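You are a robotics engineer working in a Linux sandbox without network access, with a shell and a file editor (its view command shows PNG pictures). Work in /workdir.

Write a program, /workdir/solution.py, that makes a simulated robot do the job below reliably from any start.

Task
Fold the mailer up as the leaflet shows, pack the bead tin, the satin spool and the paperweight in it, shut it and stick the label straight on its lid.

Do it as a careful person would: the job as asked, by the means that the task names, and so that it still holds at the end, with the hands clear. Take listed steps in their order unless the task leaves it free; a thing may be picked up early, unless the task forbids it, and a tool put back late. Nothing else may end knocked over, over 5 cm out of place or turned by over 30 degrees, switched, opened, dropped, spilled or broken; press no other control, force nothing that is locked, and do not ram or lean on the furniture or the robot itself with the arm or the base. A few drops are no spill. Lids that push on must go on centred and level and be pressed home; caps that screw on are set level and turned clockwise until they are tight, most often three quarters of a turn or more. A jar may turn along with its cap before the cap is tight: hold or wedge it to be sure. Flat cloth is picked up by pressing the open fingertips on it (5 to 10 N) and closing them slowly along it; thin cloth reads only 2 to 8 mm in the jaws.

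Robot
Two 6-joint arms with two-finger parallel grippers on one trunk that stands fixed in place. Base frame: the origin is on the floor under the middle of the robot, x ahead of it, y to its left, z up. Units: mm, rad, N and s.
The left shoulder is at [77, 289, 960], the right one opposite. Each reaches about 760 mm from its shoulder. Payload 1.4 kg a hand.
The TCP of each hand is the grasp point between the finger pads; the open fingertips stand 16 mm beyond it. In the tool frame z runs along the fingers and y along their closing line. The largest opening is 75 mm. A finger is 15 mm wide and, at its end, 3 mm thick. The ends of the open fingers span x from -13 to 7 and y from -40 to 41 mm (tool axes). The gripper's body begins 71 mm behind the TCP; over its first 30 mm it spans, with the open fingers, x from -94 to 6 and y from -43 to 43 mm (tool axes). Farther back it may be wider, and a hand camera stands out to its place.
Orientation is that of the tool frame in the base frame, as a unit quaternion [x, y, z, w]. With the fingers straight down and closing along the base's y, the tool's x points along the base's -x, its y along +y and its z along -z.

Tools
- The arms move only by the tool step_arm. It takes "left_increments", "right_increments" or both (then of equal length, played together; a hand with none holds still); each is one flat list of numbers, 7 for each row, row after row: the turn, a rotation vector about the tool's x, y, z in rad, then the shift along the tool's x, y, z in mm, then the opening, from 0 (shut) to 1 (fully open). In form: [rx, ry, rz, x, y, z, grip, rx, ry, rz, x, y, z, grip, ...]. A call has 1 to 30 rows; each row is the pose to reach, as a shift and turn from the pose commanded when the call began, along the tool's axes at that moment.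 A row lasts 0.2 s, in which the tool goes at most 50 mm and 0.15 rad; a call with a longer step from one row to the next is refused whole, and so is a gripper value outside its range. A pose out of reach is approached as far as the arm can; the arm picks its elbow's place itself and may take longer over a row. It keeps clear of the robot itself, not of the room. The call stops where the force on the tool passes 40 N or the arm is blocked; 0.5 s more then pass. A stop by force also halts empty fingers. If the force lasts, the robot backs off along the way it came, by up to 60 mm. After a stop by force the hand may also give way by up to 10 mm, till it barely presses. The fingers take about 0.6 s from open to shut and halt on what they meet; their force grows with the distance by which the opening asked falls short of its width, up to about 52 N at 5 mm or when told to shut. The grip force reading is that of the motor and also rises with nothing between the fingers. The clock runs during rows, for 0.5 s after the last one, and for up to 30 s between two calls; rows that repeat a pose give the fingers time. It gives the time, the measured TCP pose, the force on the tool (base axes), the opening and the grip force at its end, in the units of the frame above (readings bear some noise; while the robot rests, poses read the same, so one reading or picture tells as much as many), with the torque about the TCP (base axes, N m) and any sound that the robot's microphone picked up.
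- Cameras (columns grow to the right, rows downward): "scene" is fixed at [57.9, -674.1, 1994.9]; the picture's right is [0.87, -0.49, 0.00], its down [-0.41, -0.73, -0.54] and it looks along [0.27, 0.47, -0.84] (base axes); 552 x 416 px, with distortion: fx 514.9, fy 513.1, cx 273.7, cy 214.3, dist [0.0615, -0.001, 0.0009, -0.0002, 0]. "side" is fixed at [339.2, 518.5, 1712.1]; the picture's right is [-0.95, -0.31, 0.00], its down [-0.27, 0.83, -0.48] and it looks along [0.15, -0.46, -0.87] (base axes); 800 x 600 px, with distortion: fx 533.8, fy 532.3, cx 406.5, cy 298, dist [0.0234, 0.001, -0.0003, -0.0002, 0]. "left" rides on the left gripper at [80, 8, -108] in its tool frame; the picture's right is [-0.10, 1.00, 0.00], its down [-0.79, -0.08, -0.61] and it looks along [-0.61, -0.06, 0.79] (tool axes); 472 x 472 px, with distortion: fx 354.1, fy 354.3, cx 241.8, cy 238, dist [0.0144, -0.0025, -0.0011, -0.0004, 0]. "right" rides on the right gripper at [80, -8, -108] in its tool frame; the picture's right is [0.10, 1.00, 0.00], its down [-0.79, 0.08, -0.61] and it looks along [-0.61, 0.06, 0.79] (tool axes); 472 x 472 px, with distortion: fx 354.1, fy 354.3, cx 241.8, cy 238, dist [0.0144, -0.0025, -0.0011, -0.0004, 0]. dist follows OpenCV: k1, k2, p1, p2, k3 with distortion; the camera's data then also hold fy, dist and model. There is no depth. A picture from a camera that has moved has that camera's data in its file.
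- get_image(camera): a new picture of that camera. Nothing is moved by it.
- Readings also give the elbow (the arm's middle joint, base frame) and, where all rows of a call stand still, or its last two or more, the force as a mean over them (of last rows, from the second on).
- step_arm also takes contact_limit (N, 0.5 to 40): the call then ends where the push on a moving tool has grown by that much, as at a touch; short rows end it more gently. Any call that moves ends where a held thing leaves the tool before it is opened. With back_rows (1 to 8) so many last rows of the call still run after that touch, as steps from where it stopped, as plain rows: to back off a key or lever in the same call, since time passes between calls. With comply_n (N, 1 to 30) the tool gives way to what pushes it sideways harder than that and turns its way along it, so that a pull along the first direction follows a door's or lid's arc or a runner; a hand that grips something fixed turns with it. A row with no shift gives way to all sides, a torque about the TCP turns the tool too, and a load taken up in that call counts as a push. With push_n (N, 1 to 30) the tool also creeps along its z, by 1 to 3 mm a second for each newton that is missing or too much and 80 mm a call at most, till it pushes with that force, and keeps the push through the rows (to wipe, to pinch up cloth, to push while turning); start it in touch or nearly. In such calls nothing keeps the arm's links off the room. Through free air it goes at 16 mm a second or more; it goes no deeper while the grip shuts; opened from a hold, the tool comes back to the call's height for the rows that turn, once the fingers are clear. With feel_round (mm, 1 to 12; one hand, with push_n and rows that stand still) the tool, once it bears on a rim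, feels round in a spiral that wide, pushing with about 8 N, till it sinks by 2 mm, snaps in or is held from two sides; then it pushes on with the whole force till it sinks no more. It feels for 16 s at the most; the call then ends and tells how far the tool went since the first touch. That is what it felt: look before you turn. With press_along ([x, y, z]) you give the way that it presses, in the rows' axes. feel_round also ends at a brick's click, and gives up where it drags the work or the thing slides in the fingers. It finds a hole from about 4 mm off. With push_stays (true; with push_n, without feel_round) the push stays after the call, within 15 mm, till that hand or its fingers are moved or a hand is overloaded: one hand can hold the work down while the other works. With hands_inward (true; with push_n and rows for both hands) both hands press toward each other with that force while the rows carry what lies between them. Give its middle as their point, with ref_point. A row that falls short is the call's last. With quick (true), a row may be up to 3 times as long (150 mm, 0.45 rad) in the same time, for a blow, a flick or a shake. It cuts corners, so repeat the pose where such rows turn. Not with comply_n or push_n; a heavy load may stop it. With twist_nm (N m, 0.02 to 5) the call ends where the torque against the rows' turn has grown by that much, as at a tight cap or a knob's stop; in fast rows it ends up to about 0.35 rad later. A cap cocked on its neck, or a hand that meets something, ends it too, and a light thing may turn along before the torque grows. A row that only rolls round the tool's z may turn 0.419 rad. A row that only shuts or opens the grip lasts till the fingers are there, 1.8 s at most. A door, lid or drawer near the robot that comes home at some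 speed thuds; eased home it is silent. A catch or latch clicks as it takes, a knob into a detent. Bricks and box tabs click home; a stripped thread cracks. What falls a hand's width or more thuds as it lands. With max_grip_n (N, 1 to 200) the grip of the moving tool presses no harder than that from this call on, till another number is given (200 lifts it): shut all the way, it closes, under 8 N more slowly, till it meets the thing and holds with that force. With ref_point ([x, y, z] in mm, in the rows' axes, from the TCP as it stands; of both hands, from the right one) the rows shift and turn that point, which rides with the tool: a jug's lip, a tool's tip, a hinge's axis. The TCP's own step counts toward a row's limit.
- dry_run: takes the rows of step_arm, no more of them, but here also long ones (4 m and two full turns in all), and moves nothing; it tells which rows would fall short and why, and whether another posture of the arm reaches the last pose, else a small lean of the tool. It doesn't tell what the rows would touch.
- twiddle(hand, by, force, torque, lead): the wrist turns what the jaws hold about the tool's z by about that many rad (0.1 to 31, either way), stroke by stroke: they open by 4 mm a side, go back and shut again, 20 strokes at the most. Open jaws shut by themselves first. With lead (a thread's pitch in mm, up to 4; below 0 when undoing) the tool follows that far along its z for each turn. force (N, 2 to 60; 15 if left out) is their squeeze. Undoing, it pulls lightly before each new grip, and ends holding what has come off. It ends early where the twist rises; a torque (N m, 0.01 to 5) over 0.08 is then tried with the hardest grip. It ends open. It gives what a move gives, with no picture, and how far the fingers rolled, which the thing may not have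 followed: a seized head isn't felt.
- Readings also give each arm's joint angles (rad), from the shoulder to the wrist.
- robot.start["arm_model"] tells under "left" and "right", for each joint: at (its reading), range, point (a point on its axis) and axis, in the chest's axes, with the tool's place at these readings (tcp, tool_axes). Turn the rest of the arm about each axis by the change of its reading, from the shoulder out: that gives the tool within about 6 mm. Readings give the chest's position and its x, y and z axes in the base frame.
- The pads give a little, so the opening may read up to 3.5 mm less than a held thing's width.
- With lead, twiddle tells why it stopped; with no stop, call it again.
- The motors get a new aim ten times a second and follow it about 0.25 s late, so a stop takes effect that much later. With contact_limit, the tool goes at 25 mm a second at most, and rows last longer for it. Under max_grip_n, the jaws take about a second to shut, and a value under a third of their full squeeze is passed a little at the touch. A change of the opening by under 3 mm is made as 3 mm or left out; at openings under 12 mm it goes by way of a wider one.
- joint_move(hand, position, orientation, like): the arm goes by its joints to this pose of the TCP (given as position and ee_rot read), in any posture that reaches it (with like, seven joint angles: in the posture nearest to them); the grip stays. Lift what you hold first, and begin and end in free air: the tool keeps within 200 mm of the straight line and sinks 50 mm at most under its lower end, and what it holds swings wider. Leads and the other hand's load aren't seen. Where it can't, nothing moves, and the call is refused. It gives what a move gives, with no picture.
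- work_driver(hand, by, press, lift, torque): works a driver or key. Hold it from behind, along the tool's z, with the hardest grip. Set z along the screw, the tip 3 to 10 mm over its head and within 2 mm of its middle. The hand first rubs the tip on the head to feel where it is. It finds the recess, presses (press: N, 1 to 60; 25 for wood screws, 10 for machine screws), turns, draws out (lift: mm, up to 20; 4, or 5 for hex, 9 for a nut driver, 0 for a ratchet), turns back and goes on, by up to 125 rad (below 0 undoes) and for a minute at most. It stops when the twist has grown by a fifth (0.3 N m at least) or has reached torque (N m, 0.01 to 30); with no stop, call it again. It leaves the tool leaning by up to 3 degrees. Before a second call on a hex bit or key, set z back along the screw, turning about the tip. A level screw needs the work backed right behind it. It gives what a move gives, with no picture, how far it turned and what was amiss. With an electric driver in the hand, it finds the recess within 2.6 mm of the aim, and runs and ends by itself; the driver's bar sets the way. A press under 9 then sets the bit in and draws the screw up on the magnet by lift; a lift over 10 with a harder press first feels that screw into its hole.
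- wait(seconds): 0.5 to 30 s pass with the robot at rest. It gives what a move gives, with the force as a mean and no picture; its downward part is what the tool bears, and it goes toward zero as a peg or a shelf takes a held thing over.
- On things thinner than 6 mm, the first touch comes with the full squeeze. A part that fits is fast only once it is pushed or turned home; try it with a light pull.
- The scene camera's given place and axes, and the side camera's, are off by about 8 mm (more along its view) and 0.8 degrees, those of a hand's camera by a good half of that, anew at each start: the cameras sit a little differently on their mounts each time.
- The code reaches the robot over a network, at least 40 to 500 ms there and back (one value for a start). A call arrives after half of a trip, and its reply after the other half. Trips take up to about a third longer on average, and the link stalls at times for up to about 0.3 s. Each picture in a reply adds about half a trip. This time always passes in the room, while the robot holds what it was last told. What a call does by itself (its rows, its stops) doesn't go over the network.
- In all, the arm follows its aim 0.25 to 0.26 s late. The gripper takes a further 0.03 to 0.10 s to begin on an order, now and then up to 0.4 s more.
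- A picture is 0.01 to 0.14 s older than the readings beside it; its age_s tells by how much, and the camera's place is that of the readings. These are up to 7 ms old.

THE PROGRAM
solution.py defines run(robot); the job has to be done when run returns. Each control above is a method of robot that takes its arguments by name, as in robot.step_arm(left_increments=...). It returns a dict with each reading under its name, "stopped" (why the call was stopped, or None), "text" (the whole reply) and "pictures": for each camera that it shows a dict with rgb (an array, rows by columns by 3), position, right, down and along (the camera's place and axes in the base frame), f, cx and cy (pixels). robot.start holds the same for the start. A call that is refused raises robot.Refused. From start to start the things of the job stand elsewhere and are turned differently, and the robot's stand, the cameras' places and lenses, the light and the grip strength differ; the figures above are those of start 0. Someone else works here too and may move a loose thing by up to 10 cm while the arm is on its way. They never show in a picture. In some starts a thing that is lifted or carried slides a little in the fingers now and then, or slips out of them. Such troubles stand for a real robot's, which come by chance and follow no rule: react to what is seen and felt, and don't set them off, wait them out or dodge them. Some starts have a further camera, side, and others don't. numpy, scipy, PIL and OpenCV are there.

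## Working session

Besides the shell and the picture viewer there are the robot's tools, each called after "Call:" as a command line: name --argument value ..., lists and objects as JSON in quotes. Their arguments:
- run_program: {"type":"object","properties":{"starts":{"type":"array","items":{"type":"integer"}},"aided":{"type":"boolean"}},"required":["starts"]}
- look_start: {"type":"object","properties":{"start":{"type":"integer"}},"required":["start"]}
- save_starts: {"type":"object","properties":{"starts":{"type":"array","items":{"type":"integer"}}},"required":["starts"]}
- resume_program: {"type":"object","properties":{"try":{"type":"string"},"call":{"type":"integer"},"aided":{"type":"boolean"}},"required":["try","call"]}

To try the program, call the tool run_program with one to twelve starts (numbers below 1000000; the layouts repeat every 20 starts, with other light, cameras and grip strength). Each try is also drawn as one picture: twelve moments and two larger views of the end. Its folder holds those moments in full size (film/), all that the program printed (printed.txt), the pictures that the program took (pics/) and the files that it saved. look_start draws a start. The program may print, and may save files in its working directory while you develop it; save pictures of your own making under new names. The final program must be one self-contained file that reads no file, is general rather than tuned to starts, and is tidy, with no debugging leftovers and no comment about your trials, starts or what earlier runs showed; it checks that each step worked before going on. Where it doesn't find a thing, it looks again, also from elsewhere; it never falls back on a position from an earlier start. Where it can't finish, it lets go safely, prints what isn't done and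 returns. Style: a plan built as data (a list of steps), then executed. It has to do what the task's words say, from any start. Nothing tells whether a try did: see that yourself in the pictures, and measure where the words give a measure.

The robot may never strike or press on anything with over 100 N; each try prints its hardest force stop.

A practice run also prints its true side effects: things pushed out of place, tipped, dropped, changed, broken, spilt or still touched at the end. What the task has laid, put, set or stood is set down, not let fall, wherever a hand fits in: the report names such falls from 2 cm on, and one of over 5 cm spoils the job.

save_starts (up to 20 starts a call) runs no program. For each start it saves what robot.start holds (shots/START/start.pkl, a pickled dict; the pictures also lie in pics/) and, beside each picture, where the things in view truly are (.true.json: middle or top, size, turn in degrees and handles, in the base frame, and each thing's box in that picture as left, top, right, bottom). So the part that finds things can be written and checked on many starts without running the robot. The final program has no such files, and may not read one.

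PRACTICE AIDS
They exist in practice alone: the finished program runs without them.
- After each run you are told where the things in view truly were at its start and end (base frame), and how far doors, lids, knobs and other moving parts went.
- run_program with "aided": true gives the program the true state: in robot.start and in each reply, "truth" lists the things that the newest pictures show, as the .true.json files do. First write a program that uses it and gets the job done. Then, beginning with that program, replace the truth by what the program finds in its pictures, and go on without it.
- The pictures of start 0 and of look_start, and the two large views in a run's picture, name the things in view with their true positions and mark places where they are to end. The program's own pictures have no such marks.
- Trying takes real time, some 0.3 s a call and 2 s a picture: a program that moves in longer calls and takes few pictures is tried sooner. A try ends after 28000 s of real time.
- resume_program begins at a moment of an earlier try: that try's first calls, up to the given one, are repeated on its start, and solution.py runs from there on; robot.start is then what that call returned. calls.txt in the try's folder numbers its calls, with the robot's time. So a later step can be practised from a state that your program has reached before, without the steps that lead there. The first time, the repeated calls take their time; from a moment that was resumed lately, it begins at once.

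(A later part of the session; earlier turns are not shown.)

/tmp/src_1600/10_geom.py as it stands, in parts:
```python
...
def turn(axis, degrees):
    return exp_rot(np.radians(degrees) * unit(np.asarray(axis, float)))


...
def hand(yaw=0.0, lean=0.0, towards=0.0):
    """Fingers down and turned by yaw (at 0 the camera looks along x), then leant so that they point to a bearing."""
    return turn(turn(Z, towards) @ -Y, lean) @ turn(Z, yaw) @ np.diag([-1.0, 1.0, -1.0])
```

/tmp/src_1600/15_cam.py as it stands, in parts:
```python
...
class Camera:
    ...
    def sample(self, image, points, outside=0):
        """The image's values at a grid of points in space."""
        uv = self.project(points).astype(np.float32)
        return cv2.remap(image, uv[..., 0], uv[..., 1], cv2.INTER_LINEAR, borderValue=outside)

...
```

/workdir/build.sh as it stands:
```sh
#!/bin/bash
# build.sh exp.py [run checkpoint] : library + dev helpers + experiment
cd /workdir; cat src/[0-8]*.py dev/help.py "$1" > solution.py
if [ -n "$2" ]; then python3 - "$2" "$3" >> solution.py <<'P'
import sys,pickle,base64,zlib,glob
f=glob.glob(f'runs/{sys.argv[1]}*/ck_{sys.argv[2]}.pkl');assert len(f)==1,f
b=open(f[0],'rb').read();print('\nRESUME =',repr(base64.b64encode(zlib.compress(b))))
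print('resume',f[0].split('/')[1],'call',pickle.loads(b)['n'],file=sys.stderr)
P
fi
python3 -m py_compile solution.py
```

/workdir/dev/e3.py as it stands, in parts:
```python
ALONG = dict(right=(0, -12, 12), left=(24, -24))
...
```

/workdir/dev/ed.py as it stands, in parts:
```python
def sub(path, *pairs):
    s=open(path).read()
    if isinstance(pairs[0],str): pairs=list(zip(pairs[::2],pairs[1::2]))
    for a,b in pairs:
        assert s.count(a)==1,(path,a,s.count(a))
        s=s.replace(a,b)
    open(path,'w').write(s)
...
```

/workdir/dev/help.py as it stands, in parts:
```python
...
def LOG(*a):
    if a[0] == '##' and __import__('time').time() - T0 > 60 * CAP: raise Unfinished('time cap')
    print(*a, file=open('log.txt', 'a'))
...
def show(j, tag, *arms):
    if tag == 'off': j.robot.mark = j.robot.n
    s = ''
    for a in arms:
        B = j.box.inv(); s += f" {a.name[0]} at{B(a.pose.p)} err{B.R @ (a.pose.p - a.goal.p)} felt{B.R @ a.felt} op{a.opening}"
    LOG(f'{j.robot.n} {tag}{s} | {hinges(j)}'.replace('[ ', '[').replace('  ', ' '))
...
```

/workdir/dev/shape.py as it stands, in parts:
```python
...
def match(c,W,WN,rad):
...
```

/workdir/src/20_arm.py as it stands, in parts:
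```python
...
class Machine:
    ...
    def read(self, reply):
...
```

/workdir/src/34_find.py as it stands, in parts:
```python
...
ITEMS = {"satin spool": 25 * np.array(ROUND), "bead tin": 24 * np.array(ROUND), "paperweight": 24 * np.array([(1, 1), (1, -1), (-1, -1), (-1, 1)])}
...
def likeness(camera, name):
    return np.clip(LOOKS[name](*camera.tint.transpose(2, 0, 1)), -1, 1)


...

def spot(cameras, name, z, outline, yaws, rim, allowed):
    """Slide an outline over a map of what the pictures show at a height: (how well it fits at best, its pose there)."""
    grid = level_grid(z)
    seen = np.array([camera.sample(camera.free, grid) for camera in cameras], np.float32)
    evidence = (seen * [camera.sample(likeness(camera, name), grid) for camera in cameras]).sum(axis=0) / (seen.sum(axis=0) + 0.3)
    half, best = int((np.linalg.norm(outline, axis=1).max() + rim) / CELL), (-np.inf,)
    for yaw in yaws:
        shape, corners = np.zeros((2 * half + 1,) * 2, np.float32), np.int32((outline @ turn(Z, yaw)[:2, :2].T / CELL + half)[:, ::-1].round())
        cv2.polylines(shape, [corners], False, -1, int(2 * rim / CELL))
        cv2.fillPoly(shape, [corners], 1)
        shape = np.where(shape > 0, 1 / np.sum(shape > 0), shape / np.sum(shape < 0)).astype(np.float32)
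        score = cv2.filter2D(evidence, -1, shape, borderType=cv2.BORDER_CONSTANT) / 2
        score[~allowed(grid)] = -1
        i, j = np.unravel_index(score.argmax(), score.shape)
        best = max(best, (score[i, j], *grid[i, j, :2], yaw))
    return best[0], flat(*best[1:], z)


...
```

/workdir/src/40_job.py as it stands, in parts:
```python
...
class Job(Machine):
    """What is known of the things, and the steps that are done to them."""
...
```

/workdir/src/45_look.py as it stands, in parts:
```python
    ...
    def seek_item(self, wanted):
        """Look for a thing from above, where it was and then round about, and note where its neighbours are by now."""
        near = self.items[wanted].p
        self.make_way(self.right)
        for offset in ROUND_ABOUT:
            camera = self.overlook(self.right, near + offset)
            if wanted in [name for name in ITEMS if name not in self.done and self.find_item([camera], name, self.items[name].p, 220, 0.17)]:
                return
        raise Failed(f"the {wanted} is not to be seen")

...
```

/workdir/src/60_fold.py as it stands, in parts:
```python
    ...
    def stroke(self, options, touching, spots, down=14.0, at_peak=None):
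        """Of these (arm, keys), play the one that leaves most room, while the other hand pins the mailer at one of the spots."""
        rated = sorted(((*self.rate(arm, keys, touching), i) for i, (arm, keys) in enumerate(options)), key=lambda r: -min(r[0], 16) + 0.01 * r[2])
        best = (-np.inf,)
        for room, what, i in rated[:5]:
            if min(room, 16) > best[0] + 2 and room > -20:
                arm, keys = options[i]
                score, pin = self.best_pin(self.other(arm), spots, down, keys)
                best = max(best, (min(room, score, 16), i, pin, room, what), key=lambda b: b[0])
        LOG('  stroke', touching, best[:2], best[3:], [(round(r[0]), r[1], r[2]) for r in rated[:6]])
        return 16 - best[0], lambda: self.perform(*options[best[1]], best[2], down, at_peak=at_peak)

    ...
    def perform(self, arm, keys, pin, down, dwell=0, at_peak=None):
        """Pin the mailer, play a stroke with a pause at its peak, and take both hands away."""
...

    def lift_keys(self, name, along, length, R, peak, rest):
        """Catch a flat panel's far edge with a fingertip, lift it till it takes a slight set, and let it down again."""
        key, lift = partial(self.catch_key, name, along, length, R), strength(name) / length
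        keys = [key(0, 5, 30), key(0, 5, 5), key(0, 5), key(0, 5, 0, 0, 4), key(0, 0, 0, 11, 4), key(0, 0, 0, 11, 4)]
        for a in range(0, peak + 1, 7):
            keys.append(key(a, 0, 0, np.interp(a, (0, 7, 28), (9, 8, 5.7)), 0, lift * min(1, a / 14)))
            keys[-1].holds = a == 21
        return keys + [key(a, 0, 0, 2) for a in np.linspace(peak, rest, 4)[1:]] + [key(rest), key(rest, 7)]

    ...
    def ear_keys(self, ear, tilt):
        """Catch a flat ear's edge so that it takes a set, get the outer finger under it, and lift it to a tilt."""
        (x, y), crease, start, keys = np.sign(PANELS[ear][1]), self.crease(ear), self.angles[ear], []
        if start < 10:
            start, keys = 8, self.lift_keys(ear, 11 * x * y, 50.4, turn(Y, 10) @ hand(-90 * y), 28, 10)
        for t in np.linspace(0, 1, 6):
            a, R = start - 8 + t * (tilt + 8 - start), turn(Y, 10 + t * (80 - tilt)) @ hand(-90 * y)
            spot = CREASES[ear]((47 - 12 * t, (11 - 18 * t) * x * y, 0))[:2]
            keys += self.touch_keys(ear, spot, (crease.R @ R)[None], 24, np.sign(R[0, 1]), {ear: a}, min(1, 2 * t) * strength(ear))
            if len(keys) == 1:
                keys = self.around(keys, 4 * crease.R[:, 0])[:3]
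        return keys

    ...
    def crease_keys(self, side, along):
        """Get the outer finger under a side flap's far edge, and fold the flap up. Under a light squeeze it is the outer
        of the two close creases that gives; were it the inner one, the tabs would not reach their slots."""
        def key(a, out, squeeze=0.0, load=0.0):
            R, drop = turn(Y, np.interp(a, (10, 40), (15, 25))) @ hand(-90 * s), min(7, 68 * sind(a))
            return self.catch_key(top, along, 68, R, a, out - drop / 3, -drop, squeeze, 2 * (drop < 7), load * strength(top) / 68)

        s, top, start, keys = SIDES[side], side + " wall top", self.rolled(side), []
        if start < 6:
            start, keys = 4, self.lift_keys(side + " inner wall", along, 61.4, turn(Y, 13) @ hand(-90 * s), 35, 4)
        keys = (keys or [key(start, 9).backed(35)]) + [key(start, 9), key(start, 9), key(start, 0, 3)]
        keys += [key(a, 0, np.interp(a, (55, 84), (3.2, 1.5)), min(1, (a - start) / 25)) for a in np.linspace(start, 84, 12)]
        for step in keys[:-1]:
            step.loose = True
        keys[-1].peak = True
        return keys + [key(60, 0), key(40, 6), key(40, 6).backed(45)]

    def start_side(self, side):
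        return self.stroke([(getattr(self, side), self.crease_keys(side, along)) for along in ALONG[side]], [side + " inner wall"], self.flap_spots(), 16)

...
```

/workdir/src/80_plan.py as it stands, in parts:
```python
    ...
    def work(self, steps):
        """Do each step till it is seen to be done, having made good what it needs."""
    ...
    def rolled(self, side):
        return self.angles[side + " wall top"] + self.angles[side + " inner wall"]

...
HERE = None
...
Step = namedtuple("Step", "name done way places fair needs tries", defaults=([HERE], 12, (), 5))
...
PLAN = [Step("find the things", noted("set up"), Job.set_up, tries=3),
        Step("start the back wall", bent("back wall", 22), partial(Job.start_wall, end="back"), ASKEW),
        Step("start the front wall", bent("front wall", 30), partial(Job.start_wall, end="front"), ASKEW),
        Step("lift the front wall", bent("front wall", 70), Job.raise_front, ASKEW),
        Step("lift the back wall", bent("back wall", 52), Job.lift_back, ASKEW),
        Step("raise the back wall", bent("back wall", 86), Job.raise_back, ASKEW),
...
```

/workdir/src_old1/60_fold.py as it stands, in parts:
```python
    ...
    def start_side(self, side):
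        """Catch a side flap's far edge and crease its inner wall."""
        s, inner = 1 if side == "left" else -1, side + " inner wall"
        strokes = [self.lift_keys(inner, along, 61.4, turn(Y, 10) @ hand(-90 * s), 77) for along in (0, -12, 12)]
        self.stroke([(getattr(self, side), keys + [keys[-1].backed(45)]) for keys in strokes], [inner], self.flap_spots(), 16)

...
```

```bash
cd /workdir && cat dev/help.py dev/ed.py lg.sh sum.sh; grep -n "def side_lift\|def crease_keys\|def lift_keys" -A22 runs/096_start48/solution.py | head -80
```

```text
import pickle, os, base64, zlib, traceback
np.set_printoptions(precision=1, suppress=True, linewidth=200)
RESUME = None
PARTS = 3
T0, CAP = __import__('time').time(), 62
def LOG(*a):
    if a[0] == '##' and __import__('time').time() - T0 > 60 * CAP: raise Unfinished('time cap')
    print(*a, file=open('log.txt', 'a'))
class Proxy:
    def __init__(s, r, n=0):
        s.r, s.n, s.start, s.Refused = r, n, r.start, r.Refused; s.mark = 0; s.truth = {}; s.fresh = set(); s.note(r.start); s.npic = 0
    def note(s, r):
        if 'truth' in r:
            s.fresh = {t['name'] for t in r['truth']}
            for t in r['truth']: s.truth[t['name']] = dict(t, seen=s.n)
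    def __getattr__(s, k):
        def f(*a, **kw):
            r = getattr(s.r, k)(*a, **kw); s.n += 1; s.note(r)
            if k == 'get_image': s.lastpic = r
            if 'text' in r:
                odd = [l for l in r['text'].split('\n') if l and not l.startswith(('t:', 'left_', 'right_', 'chest', 'left joints', 'right joints', 'taken', 'stops so far'))]
                if odd or r.get('stopped'): LOG('   call', s.n, odd, r.get('stopped'))
            return r
        return f
def _plain(o):
    if isinstance(o, Pose): return ('__pose', o.p, o.R)
    if isinstance(o, Camera): return None
    if isinstance(o, Slab): return ('__slab', _plain(vars(o)))
    if isinstance(o, dict): return {k: _plain(v) for k, v in o.items() if not isinstance(k, Arm)}
    if isinstance(o, list): return [_plain(v) for v in o]
    return o
def _rich(o):
    if isinstance(o, tuple) and len(o) == 2 and isinstance(o[0], str) and o[0] == '__slab':
        b = Slab.__new__(Slab); vars(b).update(_rich(o[1])); return b
    if isinstance(o, tuple) and len(o) == 3 and isinstance(o[0], str) and o[0] == '__pose': return Pose(o[1], o[2])
    if isinstance(o, dict): return {k: _rich(v) for k, v in o.items()}
    if isinstance(o, list): return [_rich(v) for v in o]
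    return o
def state(j):
    return dict(n=j.robot.n, job=_plain({k: v for k, v in vars(j).items() if k not in ('robot', 'reply', 'left', 'right', 'arms')}), arms=[_plain(vars(a)) for a in j.arms])
def ckpt(j, name):
    pickle.dump(state(j), open(f'ck_{name}.pkl', 'wb')); LOG('== ckpt', name, 'call', j.robot.n, 't', j.reply['t'])
def load_state(j, S):
    j.arms = []
    for d in S['arms']:
        a = Arm.__new__(Arm); a.wrench = np.zeros(6); a.load = 0.0; vars(a).update(_rich(d)); a.limits[2, 0] = .3; j.arms.append(a)
    j.angles = dict.fromkeys(PANELS, 0.0); j.things = {}; j.down = 0; j.clicks = 0
    j.left, j.right = j.arms; vars(j).update(_rich(S['job']))
def begin(robot):
    if RESUME is None:
        j = Job(Proxy(robot)); j.resumed = False; return j
    S = pickle.loads(zlib.decompress(base64.b64decode(RESUME)))
    j = Job.__new__(Job); j.robot = Proxy(robot, S['n']); load_state(j, S); j.resumed = True
    j.reply = robot.start if 't' in robot.start else {'t': 0}
    return j
SHORT = {'left': 'L', 'right': 'R', 'front': 'f', 'back': 'b', 'wall': 'w', 'ear': 'e', 'outer': 'o', 'inner': 'i', 'top': 't', 'lid': 'lid', 'wing': 'wg'}
def hinges(j):
    T = j.robot.truth
    if 'mailer' not in T: return ''
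    m = T['mailer']
    return "M%.0f,%.0f,%.0f" % tuple(m['centre']) + f" {m['yaw']+90:.0f} t{m['tilt']} " + ' '.join(''.join(SHORT.get(w, w) for w in n.split()[1:]) + f"={t['now']:.1f}" for n, t in T.items() if 'now' in t and n in j.robot.fresh and changed(n, t['now']))
_was = {}
def changed(n, v):
    if abs(v - _was.get(n, 0)) < .9: return False
    _was[n] = v; return True
def show(j, tag, *arms):
    if tag == 'off': j.robot.mark = j.robot.n
    s = ''
    for a in arms:
        B = j.box.inv(); s += f" {a.name[0]} at{B(a.pose.p)} err{B.R @ (a.pose.p - a.goal.p)} felt{B.R @ a.felt} op{a.opening}"
    LOG(f'{j.robot.n} {tag}{s} | {hinges(j)}'.replace('[ ', '[').replace('  ', ' '))
def snap(j, tag, *names):
    out = []
    for n in names or ('side',):
        c = j.picture(n); im = c.rgb
        if n in j.fixed:
            u, v = c.at(j.fixed[n]).project(j.box((30, 0, 50))); r = c.focal[0] * 260 / np.linalg.norm(j.fixed[n].p - j.box.p); k = 236 / r
            im = cv2.warpAffine(im, np.array([[k, 0, 236 - k * u], [0, k, 236 - k * v]]), (472, 472), flags=cv2.INTER_CUBIC)
        cv2.imwrite(f's{j.robot.n:03d}_{tag}_{n}.png', im[..., ::-1]); out.append(c)
    LOG(f'{j.robot.n} snap {tag} | {hinges(j)}')
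    return out
def run(robot):
    j = begin(robot)
    try:
        experiment(j)
    except Exception:
        LOG(traceback.format_exc()[-900:]); print('EXC')
def tru(j, name):
    return j.robot.truth['mailer ' + name]['now']
def sync(j):
    """box pose from the truth (the model's frame is off the true one by a fixed pose)"""
    m = j.robot.truth['mailer']; T = flat(*m['centre'][:2], m['yaw'] + 90)
    if not hasattr(j, 'off'): j.off = j.box * T.inv()
    j.box = j.off * T
    for n, t in j.robot.truth.items():
        if 'now' in t and t['seen'] >= j.robot.mark: j.angles[n[7:].replace(' flap', '').replace('lid tuck','tuck')] = t['now']
def slide_to(j, x, y, yaw):
    for _ in range(3):
        sync(j); T = j.off * flat(x, y, yaw); D = j.box.inv() * T
        if np.linalg.norm(D.p) < 12 and abs(D.yaw) < 4: break
        j.slide(T)
        if MOCK: break
    sync(j)
MOCK = False
LAYOUTS = [([473, 375, -3], [479, -275, -8]), ([316, 414, -6], [378, -198, 14]), ([380, 499, 4], [388, -188, 157]), ([433, 442, -23], [382, -226, 15]), ([407, 473, -7], [390, -173, 14]), ([422, 376, -17], [450, -258, 9]), ([467, 346, -11], [420, -302, 3]), ([371, 490, 2], [297, -200, -4]), ([314, 480, -26], [359, -187, -12]), ([464, 511, -30], [463, -103, 0]), ([373, 363, 13], [370, -294, 8]), ([374, 392, -7], [361, -253, 2]), ([413, 430, 10], [455, -244, 155]), ([498, 459, -29], [474, -177, 18]), ([408, 413, -17], [398, -209, 16]), ([474, 324, 5], [427, -343, 0]), ([389, 331, 23], [328, -302, 4]), ([381, 425, 34], [303, -222, -16]), ([432, 378, -24], [430, -289, 3]), ([338, 528, -5], [374, -119, 7])]
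def true_things(j, n):
    f, b = LAYOUTS[n % 20]; off = getattr(j, 'off', Pose())
    j.things = dict(feeder=block(off * flat(*f), 62, 62, 76), board=block(off * flat(*b), 130, 60, 28))
def pname(n): return n[7:].replace(' flap', '')
def sync(j):
    m = j.robot.truth['mailer']; T = flat(*m['centre'][:2], m['yaw'] + 90)
    if not hasattr(j, 'off'): j.off = j.box * T.inv()
    j.box = j.off * T
    seen = {pname(n): t for n, t in j.robot.truth.items() if 'now' in t and t['seen'] >= j.robot.mark}
    for n, t in seen.items(): j.angles[n] = t['now']
    def up(n): return [] if n == 'floor' else [n] + up(PANELS[n][0])
    miss = sorted({p for n in seen for p in up(n)} - set(seen))
    if miss:
        def f(v):
            P = panel_poses(T, {**j.angles, **dict(zip(miss, v))}); out = [(v - [j.angles[k] for k in miss]) * .05]
            for n, t in seen.items():
                o = np.array(PANELS[n][3]); out.append(P[n]((*(o.min(0) + o.max(0)) / 2, 1.1)) - t['centre'])
            return np.concatenate(out)
        j.angles.update(zip(miss, least_squares(f, [j.angles[k] for k in miss], loss='soft_l1').x))
    LOG('  state', ' '.join(''.join(SHORT.get(w, w) for w in n.split()) + f"={a:.0f}" + '?' * (n not in seen) for n, a in j.angles.items() if abs(a) > 3))
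def S(j,tag,ck=False,**mock):
    snap(j,tag); sync(j)
    if MOCK: j.angles.update({k.replace('_',' '):v for k,v in mock.items()})
    if ck: ckpt(j,tag)
DEEP=False
def adopt(j, n):
    j.robot.n = n
    if not MOCK: j.read(j.robot.start)
    for a in j.arms:
        if not MOCK: a.sent, a.aim, a.grip = a.tcp, a.q.copy(), a.opening / 75
        a.wrench = np.zeros(6)

def true_items(j):
    T = j.robot.truth
    if MOCK: T = {t['name']: t for t in __import__('json').load(open('/workdir/shots/14/pics/000_scene.true.json'))['things']}
    j.items = {n: j.off * flat(*T[n]['centre'][:2], T[n]['yaw'], T[n]['foot_top_z'][1]) for n in ('bead tin', 'satin spool', 'paperweight', 'label') if n in T}
def items_in_box(j):
    T = j.robot.truth
    if not MOCK: LOG('  items', [(n, j.box.inv()(j.off(T[n]['centre'])), T[n]['yaw'], T[n]['tilt']) for n in ('bead tin', 'satin spool', 'paperweight', 'label') if n in j.robot.fresh])
def zoom(j, tag, at, r=110, *names):
    for n in names or ('side',):
        c = j.picture(n); u, v = c.at(j.fixed[n]).project(at); k = 236 / (c.focal[0] * r / np.linalg.norm(j.fixed[n].p - at))
        cv2.imwrite(f's{j.robot.n:03d}_{tag}_{n}.png', cv2.warpAffine(c.rgb, np.array([[k, 0, 236 - k * u], [0, k, 236 - k * v]]), (472, 472), flags=cv2.INTER_CUBIC)[..., ::-1])
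    label_state(j, tag)
def label_state(j, tag):
    if not MOCK and 'label' in j.robot.fresh:
        t = j.robot.truth['label']; LOG('  label', tag, {k: v for k, v in t.items() if k not in ('name', 'box', 'seen')}, 'in box', j.box.inv()(j.off(t['centre'])), round(t['yaw'] + 90 + j.off.yaw - j.box.yaw, 1))
def look(j, arm, target, d, pitch, yaw):
    R = hand(yaw) @ turn(Y, pitch); M = arm.true_mount()
    j.travel(arm, Pose(np.array(target, float) - R @ (M.p + d * M.R[:, 2]), R), 75); j.settle()

# ---- final-architecture helpers
JOB = None
PARTS = 4
def solid_error(name, pose):
    T = JOB.robot.truth if JOB else {}
    if name not in T or not hasattr(JOB, 'off'): return ''
    t = T[name]; P = JOB.off.inv() * pose
    return 'err', P.p[:2] - t['centre'][:2], round(wrap(P.yaw - t['yaw'], 90), 1)
def true_state(j):
    k = copy.copy(j); k.angles = dict(j.angles); sync(k); j.off = k.off
    return k.box, k.angles
TRUST = False
SEE = getattr(Job, 'estimate', None)
def nm(n): return ''.join(SHORT.get(w, w) for w in n.split())
def dev_estimate(j, cameras):
    aided = 'mailer' in j.robot.truth
    j.looks = getattr(j, 'looks', 0) + 1
    D = dict(prior=state(j), cams=[(n, j.robot.n - len(cameras) + 1 + i, c.pose.p, c.pose.R) for i, (n, c) in enumerate(zip(('left', 'right', *j.fixed), cameras))])
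    if aided:
        mark = j.robot.n - len(cameras) + 1; m = j.robot.truth['mailer']; box = j.off * flat(*m['centre'][:2], m['yaw'] + 90)
        T = {pname(n): t['now'] for n, t in j.robot.truth.items() if 'now' in t and t['seen'] >= mark}
        D.update(box=(box.p, box.R), angles={**j.angles, **T}, truth=j.robot.truth, mark=mark)
    if not MOCK:
        pickle.dump(D, open(f'look_{j.looks:02d}.pkl', 'wb')); SEE(j, cameras)
    else: mock_effects(j)
    LOG('  state', ' '.join(f"{nm(n)}={a:.0f}" for n, a in j.angles.items() if abs(a) > 3))
    if aided:
        d = box.inv() * j.box; odd = [f"{nm(n)}!{a:.0f}" for n, a in T.items() if abs(j.angles[n] - a) > (3.5 if n in ('front wall', 'back wall') else 7) and not ('top' in n or 'inner' in n)]
        for s in SIDES:
            a, b = T.get(s + ' wall top'), T.get(s + ' inner wall')
            if a is not None and b is not None and (abs(a + b - j.rolled(s)) > 12 or a + b > 150 and a < 78): odd.append(f"{nm(s)}roll!{a:.0f}+{b:.0f}")
        if np.linalg.norm(d.p[:2]) > 4 or abs(d.yaw) > 2: odd.append(f"box!{d.p[0]:.0f},{d.p[1]:.0f},{d.yaw:.0f}")
        if m['tilt'] > 3: odd.append(f"tilt{m['tilt']}")
        if odd: LOG('  seen', *odd)
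    LOG(f'  look {j.looks} call {j.robot.n} box', j.box.p[:2], round(j.box.yaw), 'cpu', round(__import__('time').process_time()), __import__('time').strftime('%M:%S'))
    st = j.stirred; j.stirred = set(); pickle.dump(state(j), open(f'ck_{j.looks}.pkl', 'wb')); j.stirred = st
Job.estimate = dev_estimate
def mock_effects(j):
    A = j.angles
    for n in A: A[n] = np.float64(A[n]) + (.01 if n != 'floor' else 0)
    for n in j.stirred - {'floor'}:
        if n in ('front wall', 'back wall') and A[n] > 80: A[n] = 90
        if 'ear' in n and A[n] < 60 and j.stirred & {'front wall', 'back wall'}: A[n] = 0
        if 'ear' in n and A[n] > 60: A[n] = 86
    for w, e in (('back', -24), ('front', -12)):
        for s in SIDES:
            if w + ' wall' in j.stirred and A[w + ' wall'] > 80 and A[f'{s} {w} ear'] < 20: A[f'{s} {w} ear'] = e
    if 'lid' in j.stirred and A['lid'] < 80: A['lid'] = 0
_find_blank = Job.find_blank
def dev_find_blank(j):
    out = _find_blank(j)
    if 'mailer' in j.robot.truth:
        m = j.robot.truth['mailer']; j.off = j.box * flat(*m['centre'][:2], m['yaw'] + 90).inv(); LOG(' off', j.off(m['centre']) - m['centre'], round(j.off.yaw, 1))
    return out
Job.find_blank = dev_find_blank
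def zoom(j, tag, at, r=110, *names):
    if MOCK: return
    for n in names or [list(j.fixed)[-1]]:
        c = j.view(n); u, v = c.project(at); k = 236 / (c.focal[0] * r / np.linalg.norm(c.pose.p - at))
        cv2.imwrite(f's{j.robot.n:03d}_{tag}_{n}.png', cv2.warpAffine(c.rgb, np.array([[k, 0, 236 - k * u], [0, k, 236 - k * v]]), (472, 472), flags=cv2.INTER_CUBIC)[..., ::-1])
    label_state(j, tag)
ZOOM = False
def whole(j, until=None):
    global JOB
    JOB = j
    j.stage = getattr(j, 'stage', 0); j.tries = Counter(j.tries)
    if j.resumed: j.cameras = j.views()
    for j.stage in range(j.stage, len(PLAN)):
        if PLAN[j.stage].name == until: break
        try: j.work([PLAN[j.stage]])
        except (Unfinished, Failed) as e:
            LOG('STOP', e); print('STOP', e); j.let_go(); return
    LOG('END cpu', round(__import__('time').process_time())); print('END', sum(j.tries.values()), 'tries', j.reply['t'])
def sub(path, *pairs):
    s=open(path).read()
    if isinstance(pairs[0],str): pairs=list(zip(pairs[::2],pairs[1::2]))
    for a,b in pairs:
        assert s.count(a)==1,(path,a,s.count(a))
        s=s.replace(a,b)
    open(path,'w').write(s)
def between(path,a,b,new):
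    s=open(path).read(); i=s.index(a); k=s.index(b,i) if b else len(s); open(path,'w').write(s[:i]+new+s[k:])
#!/bin/bash
# lg.sh rundir pattern [lines] : the log of one step
cd /workdir; d=$(ls -d runs/$1* | head -1); awk -v p="$2" '/^##/{on=($0~p)} on' $d/log.txt | grep -vE "call [0-9]+ \[.stops so far[^]]*\] None" | sed -E "s/np.float64//g; s/([0-9]\.[0-9])[0-9]{4,}/\1/g; s/,74[0-9] (-?[0-9]+) t0/ \1/; s/ op0.0//; s/\[ +/[/g; s/  +/ /g" | grep -vE "${X:-^ (look|lag|slide)}" | cut -c1-${W:-190} | head -${3:-40}
#!/bin/bash
# sum.sh run : one line a step
cd /workdir; for d in $(ls -d runs/$1* 2>/dev/null || echo $1); do echo "== $d"; python3 - $d <<'P'
import sys,re
out=[];cur=None
for l in open(sys.argv[1]+'/log.txt'):
    l=l.rstrip()
    if l.startswith('##'):
        cur=[re.sub(r' call ','@',l[3:]).replace('the ','').replace('fold in ','').replace(' 0@','@'),[], '']; out.append(cur); prev=globals().get('st',{})
    elif cur is None: continue
    elif l.startswith('  option'): cur[1].append('c'+l.split()[-1].split('.')[0])
    elif l.startswith(' shift'): cur[1].append(l.split()[-2][:2].upper())
    elif 'heard' in l: cur[1].append('<'+l.split('heard:')[1].split("'")[0].strip()[:30]+'>')
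    elif l.startswith(('!!','STOP','   travel','END','Traceback','  seen')) or 'Error' in l: cur[1].append(re.sub(r' +',' ',l.strip()).replace('seen ','')[:110])
    elif l.startswith('  state'):
        st=dict((k,int(v.rstrip('?'))) for k,v in (w.split('=') for w in l.split()[1:]))
        cur[2]=' '.join(f'{k}={st.get(k,0)}' for k in {**prev,**st} if abs(st.get(k,0)-prev.get(k,0))>2)
print('; '.join(f"{a} {' '.join(b)} > {c}" for a,b,c in out[int(__import__('os').environ.get('F',1)):]))
P
done
1644:    def lift_keys(self, name, along, length, R, peak):
1645-        """Catch a flat panel's far edge with a fingertip, lift it till it takes a set, and let it down again."""
1646-        key, lift = partial(self.catch_key, name, along, length, R), strength(name) / length
1647-        keys = [key(0, 5, 30), key(0, 5, 5), key(0, 5), key(0, 5, 0, 0, 4), key(0, 0, 0, 11, 4), key(0, 0, 0, 11, 4)]
1648-        for a in np.arange(0, peak + 1, 7):
1649-            keys.append(key(a, 0, 0, np.interp(a, (0, 7, 30, 60), (9, 8, 5.5, 2.5)), 0, lift * min(1, a / 14)))
1650-            keys[-1].holds, keys[-1].brisk, keys[-1].peak = a == 21, 21 < a < peak - 7, a == peak
1651-        rest = rest_after(peak)
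1652-        return keys + [key(a, 0, 0, 2) for a in np.linspace(peak, rest, 4)[1:]] + [key(rest), key(rest, 7)]
1653-
1654-    def around(self, keys, away):
1655-        """A stroke with its way in from above and its way out."""
1656-        return [keys[0].shifted(away + 30 * Z), keys[0].shifted(away), *keys, keys[-1].shifted(away), keys[-1].shifted(away + 30 * Z)]
1657-
1658-    def astride(self, name, spot, R, angles, opening=0.0, force=(0, 0, 0)):
1659-        """The Key with the pads either side of a panel's spot. R is given in the flat blank's frame."""
1660-        panel = panel_poses(self.box, {**self.angles, **angles})[name]
1661-        return Key(panel * Pose(vec(*spot, CARD / 2) - R @ PAD, R), opening, Press(panel.R @ force, PAD), angles)
1662-
1663-    def ear_keys(self, ear, tilt):
1664-        """Catch a flat ear's edge so that it takes a set, get the outer finger under it, and lift it to a tilt."""
1665-        (x, y), crease, start, keys = np.sign(PANELS[ear][1]), self.crease(ear), self.angles[ear], []
1666-        if start < 10:
```

```bash
cd /workdir && export OMP_NUM_THREADS=1 OPENBLAS_NUM_THREADS=1 && python3 - <<'P'
exec(open('dev/ed.py').read())
sub('src/60_fold.py',
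 '''    def lift_keys(self, name, along, length, R, peak, rest):''','''    def lift_keys(self, name, along, length, R, peak, check, rest):''',
 '''np.interp(a, (0, 7, 28), (9, 8, 5.7))''','''np.interp(a, (0, 7, 30, 60), (9, 8, 5.5, 2.5))''',
 '''keys[-1].holds = a == 21''','''keys[-1].holds = a == check''',
 '''hand(-90 * y), 28, 10)''','''hand(-90 * y), 28, 21, 10)''',
 '''np.interp(a, (10, 40), (15, 25))''','''np.interp(a, (10, 40), (17, 25))''',
 '''start, keys = 4, self.lift_keys(side + " inner wall", along, 61.4, turn(Y, 13) @ hand(-90 * s), 35, 4)''',
 '''start, keys = 6, self.lift_keys(side + " inner wall", along, 61.4, turn(Y, 17) @ hand(-90 * s), 49, 49, 6)''',
 '''for along in ALONG[side]]''','''for along in (0, -12, 12)]''')
sub('src/34_find.py',
 '''def spot(cameras, name, z, outline, yaws, rim, allowed):
    """Slide an outline over a map of what the pictures show at a height: (how well it fits at best, its pose there)."""''',
 '''def spot(cameras, name, z, outline, yaws, rim, allowed):
    """Slide an outline over a map of what the pictures show at a height: (how well it fits at best, its pose there).
    Where no picture shows the table, a small thing counts as absent."""''',
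 '''    evidence = (seen * [camera.sample(likeness(camera, name), grid) for camera in cameras]).sum(axis=0) / (seen.sum(axis=0) + 0.3)
''','''    evidence = (seen * [camera.sample(likeness(camera, name), grid) for camera in cameras]).sum(axis=0)
    evidence = (evidence - 0.3 * (name not in ("mailer", "table", "leaflet"))) / (seen.sum(axis=0) + 0.3)
''')
sub('src/45_look.py','self.items[name].p, 220, 0.17)','self.items[name].p, 220, 0.12)')
P
grep -h "  stroke" runs/096*/log.txt runs/093*/log.txt | sed -E "s/np.float64//g" | python3 -c "
import sys,re,collections
d=collections.defaultdict(list)
for l in sys.stdin:
    m=re.match(r\"  stroke \['([^']*)'.*?\] \(\(?([-\d.inf]+)\)?,\",l)
    if m: d[m.group(1)+str(l.count(chr(39))>22)].append(round(float(m.group(2))))
for k,v in d.items(): print(k,sorted(v))
"; grep -h "^  item\|^  packed\|^  feeder" runs/096*/log.txt | cut -c1-60 | head -40
```

```text
  item satin spool 0.58 ('err', array([-2.5,  2.4]), np.floa
  item bead tin 0.37 ('err', array([-2.1,  2.8]), np.float64
  item paperweight 0.35 ('err', array([-0.9,  6.4]), np.floa
  feeder 0.38 [336.  498.  777.5]
  item satin spool 0.49 ('err', array([-2.5,  2.4]), np.floa
  item bead tin 0.38 ('err', array([-6.3, 14.8]), np.float64
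  item paperweight 0.04 ('err', array([-137.,   12.]), np.fl
  item paperweight 0.18 ('err', array([-126.5, -131.8]), np.
  item satin spool 0.49 ('err', array([-2.5,  2.4]), np.floa
  item bead tin 0.37 ('err', array([-6.3, 14.8]), np.float64
  item paperweight 0.18 ('err', array([-160.8,    3.6]), np.
  item satin spool 0.49 ('err', array([-2.5,  2.4]), np.floa
  item bead tin 0.37 ('err', array([-6.3, 14.8]), np.float64
  item paperweight 0.17 ('err', array([-160.8,    3.6]), np.
  item satin spool 0.5 ('err', array([-2.5,  2.4]), np.float
  item bead tin 0.38 ('err', array([-6.3, 14.8]), np.float64
  item paperweight 0.18 ('err', array([-126.5, -131.8]), np.
  item satin spool 0.5 ('err', array([-2.5,  2.4]), np.float
  item bead tin 0.38 ('err', array([-6.3, 14.8]), np.float64
  item paperweight 0.18 ('err', array([-126.5, -131.8]), np.
  item satin spool 0.6 ('err', array([ 0., 10.]), np.float64
  item bead tin 0.44 ('err', array([ 0., 14.]), np.float64(-
  item paperweight 0.38 ('err', array([-4., 16.]), np.float6
  feeder 0.37 [412.  486.  777.5]
  item satin spool 0.59 ('err', array([ 0., 10.]), np.float6
  item bead tin 0.1 ('err', array([-23.,  10.]), np.float64(
  item paperweight 0.19 ('err', array([ 0., 12.]), np.float6
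  packed paperweight 0.29 ('err', array([-2., -1.]), np.floa
  items [('bead tin', array([ 155. , -213.1,   18. ]), -76.0
  item satin spool 0.59 ('err', array([ 0., 10.]), np.float6
  item bead tin 0.1 ('err', array([-23.,  10.]), np.float64(
  packed satin spool 0.58 ('err', array([-2.,  1.]), np.floa
  items [('bead tin', array([ 155.4, -213.2,   18. ]), -76.0
  item bead tin 0.09 ('err', array([-23.,   6.]), np.float64
  packed bead tin 0.21 ('err', array([ 0., -6.]), np.float64
  items [('bead tin', array([-2. , 29.9, 30. ]), -91.0, 0), 
  feeder 0.32 [416.  486.  777.5]
  item satin spool 0.66 ('err', array([-0.6,  0.3]), np.floa
  item bead tin 0.35 ('err', array([-0.5,  3.8]), np.float64
  item paperweight 0.28 ('err', array([-0.6,  5.4]), np.floaTraceback (most recent call last):
  File "<string>", line 6, in <module>
    if m: d[m.group(1)+str(l.count(chr(39))>22)].append(round(float(m.group(2))))
                                                        ~~~~~^^^^^^^^^^^^^^^^^^^
OverflowError: cannot convert float infinity to integer
```

```bash
cd /workdir && grep -h "  stroke" runs/096*/log.txt runs/093*/log.txt | sed -E "s/np.float64//g" | python3 -c "
import sys,re,collections
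d=collections.defaultdict(list)
for l in sys.stdin:
    m=re.match(r\"  stroke (\[.*?\]) \(\(?([-\d.]+)\)?,\",l)
    if m: d[m.group(1)[:40]].append(round(float(m.group(2))))
for k,v in d.items(): print(k,sorted(v))
"; cat > dev/e3.py <<'P'

_follow = Job.follow
def follow(j, arm, keys, step=4.0):
    if len(keys) < 15: return _follow(j, arm, keys, step)
    for part in (keys[:-20], keys[-20:-13], keys[-13:-7], keys[-7:]):
        if part: _follow(j, arm, part, step); show(j, 'a' + str([round(v) for v in part[-1].angles.values()]), arm)
Job.follow = follow
def experiment(j):
    global JOB
    JOB = j; j.stage = 0; j.tries = Counter(j.tries)
    j.work([PLAN[0]])
    for side in ('right', 'left'):
        if j.start_side(side)[0] > 22: LOG('skip', side); continue
        try: j.work([Step(f'crease the {side} side', lambda job, tries: job.rolled(side) >= 25 - 2 * tries, partial(Job.start_side, side=side), [HERE], 15, tries=3)])
        except (Unfinished, Failed) as e: LOG('STOP', e)
    for name in ITEMS:
        try: j.seek_item(name)
        except Failed as e: LOG('STOP', e)
    print('END')
P
./build.sh dev/e3.py
```

```text
['left back ear', 'right back ear', 'bac [-18, 0, 1, 2, 2, 2, 2, 2, 2, 2, 2, 2, 4, 4, 5, 5, 5, 5, 5, 5, 5, 5, 5, 5, 6, 6, 6, 6, 6, 7, 7, 7, 7, 7, 8, 9, 9, 9, 9, 9, 9, 9, 9, 9, 9, 9, 9, 9, 9, 9, 9, 9, 9, 9, 9, 10, 10, 10, 10, 10, 10]
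['left front ear', 'right front ear', 'f [-18, -18, -17, -16, -16, -15, -15, -13, -10, -9, -9, -9, -7, -7, -5, -5, -5, -3, -2, 0, 1, 1, 3, 4, 4, 5, 5, 6, 6, 6, 6, 6, 8, 8, 8, 8, 8, 8, 8, 9, 9, 9, 10, 10, 10, 10, 10, 10, 10, 10, 10, 10, 11, 11, 11, 11, 11, 11]
['right inner wall'] [3, 3, 4, 5, 5, 5, 6, 6, 6, 7, 7, 7, 7, 9, 9, 9, 10, 10, 11, 11, 12, 13, 14, 15, 15, 16, 16, 16, 16, 16]
['right inner wall', 'right wall top', ' [-19, -18, -13, -12, -11, -11, -11, -11, -10, -8, -8, -8, -7, -6, -6, -5, -5, -5, -5, -5, -4, -4, -4, -4, -4, -4, -4, -4, -3, -2, -2, -2, -2, -2, -2, -2, -2, -1, -1, -1, 0, 0, 0, 0, 1, 1, 1, 1, 1, 1, 2, 2, 2, 2, 2, 2, 2, 3, 3, 3, 3, 3, 4, 4, 4, 4, 4, 4, 4, 5, 5, 5, 5, 5, 6, 6, 6, 6, 6, 7, 7, 7, 7, 7, 8, 8, 8, 9, 9, 9, 10, 11, 11, 11, 11, 11, 11, 11, 11, 11, 11, 11, 11, 11, 12, 12, 12, 12, 12, 12, 12, 13, 13, 14, 15, 15, 16, 16]
['left inner wall'] [-14, -13, -12, -12, -12, -12, -10, -10, -8, -7, -7, -7, -7, -6, 0, 0, 0, 1, 1, 3, 3, 4, 4, 5, 5, 5, 5, 6, 6, 6, 6, 6, 6, 6, 6, 6, 7, 7, 7, 9, 9, 9, 9, 9, 11, 11, 11, 11, 11, 12, 12, 12, 13, 13]
['left inner wall', 'left wall top', 'le [-24, -20, -19, -19, -19, -19, -17, -16, -15, -14, -14, -13, -13, -10, -10, -7, -5, -5, -4, -2, -2, -1, 0, 1, 1, 2, 3, 3, 3, 4, 4, 5, 6, 7, 7, 7, 8, 8, 9, 9, 9, 10, 10, 10, 10, 11, 12, 12, 13, 14, 14, 14, 14, 14, 14, 14, 14, 14, 14, 14, 14, 14, 14, 14, 14, 14, 15, 15, 15, 15, 15, 15, 15, 15, 15, 15, 15, 15, 15, 15, 15, 15, 15, 15, 15, 15, 15, 15, 15, 15, 15, 15, 16, 16, 16, 16, 16]
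```

```bash
cd /workdir && python3 - <<'P'
exec(open('dev/ed.py').read())
sub('src/60_fold.py','return 16 - best[0], lambda: self.perform(*options','return 16 - best[0] + min(0, best[0]) ** 2 / 3, lambda: self.perform(*options')
P
./build.sh dev/e3.py
```

```text
(no output)
```

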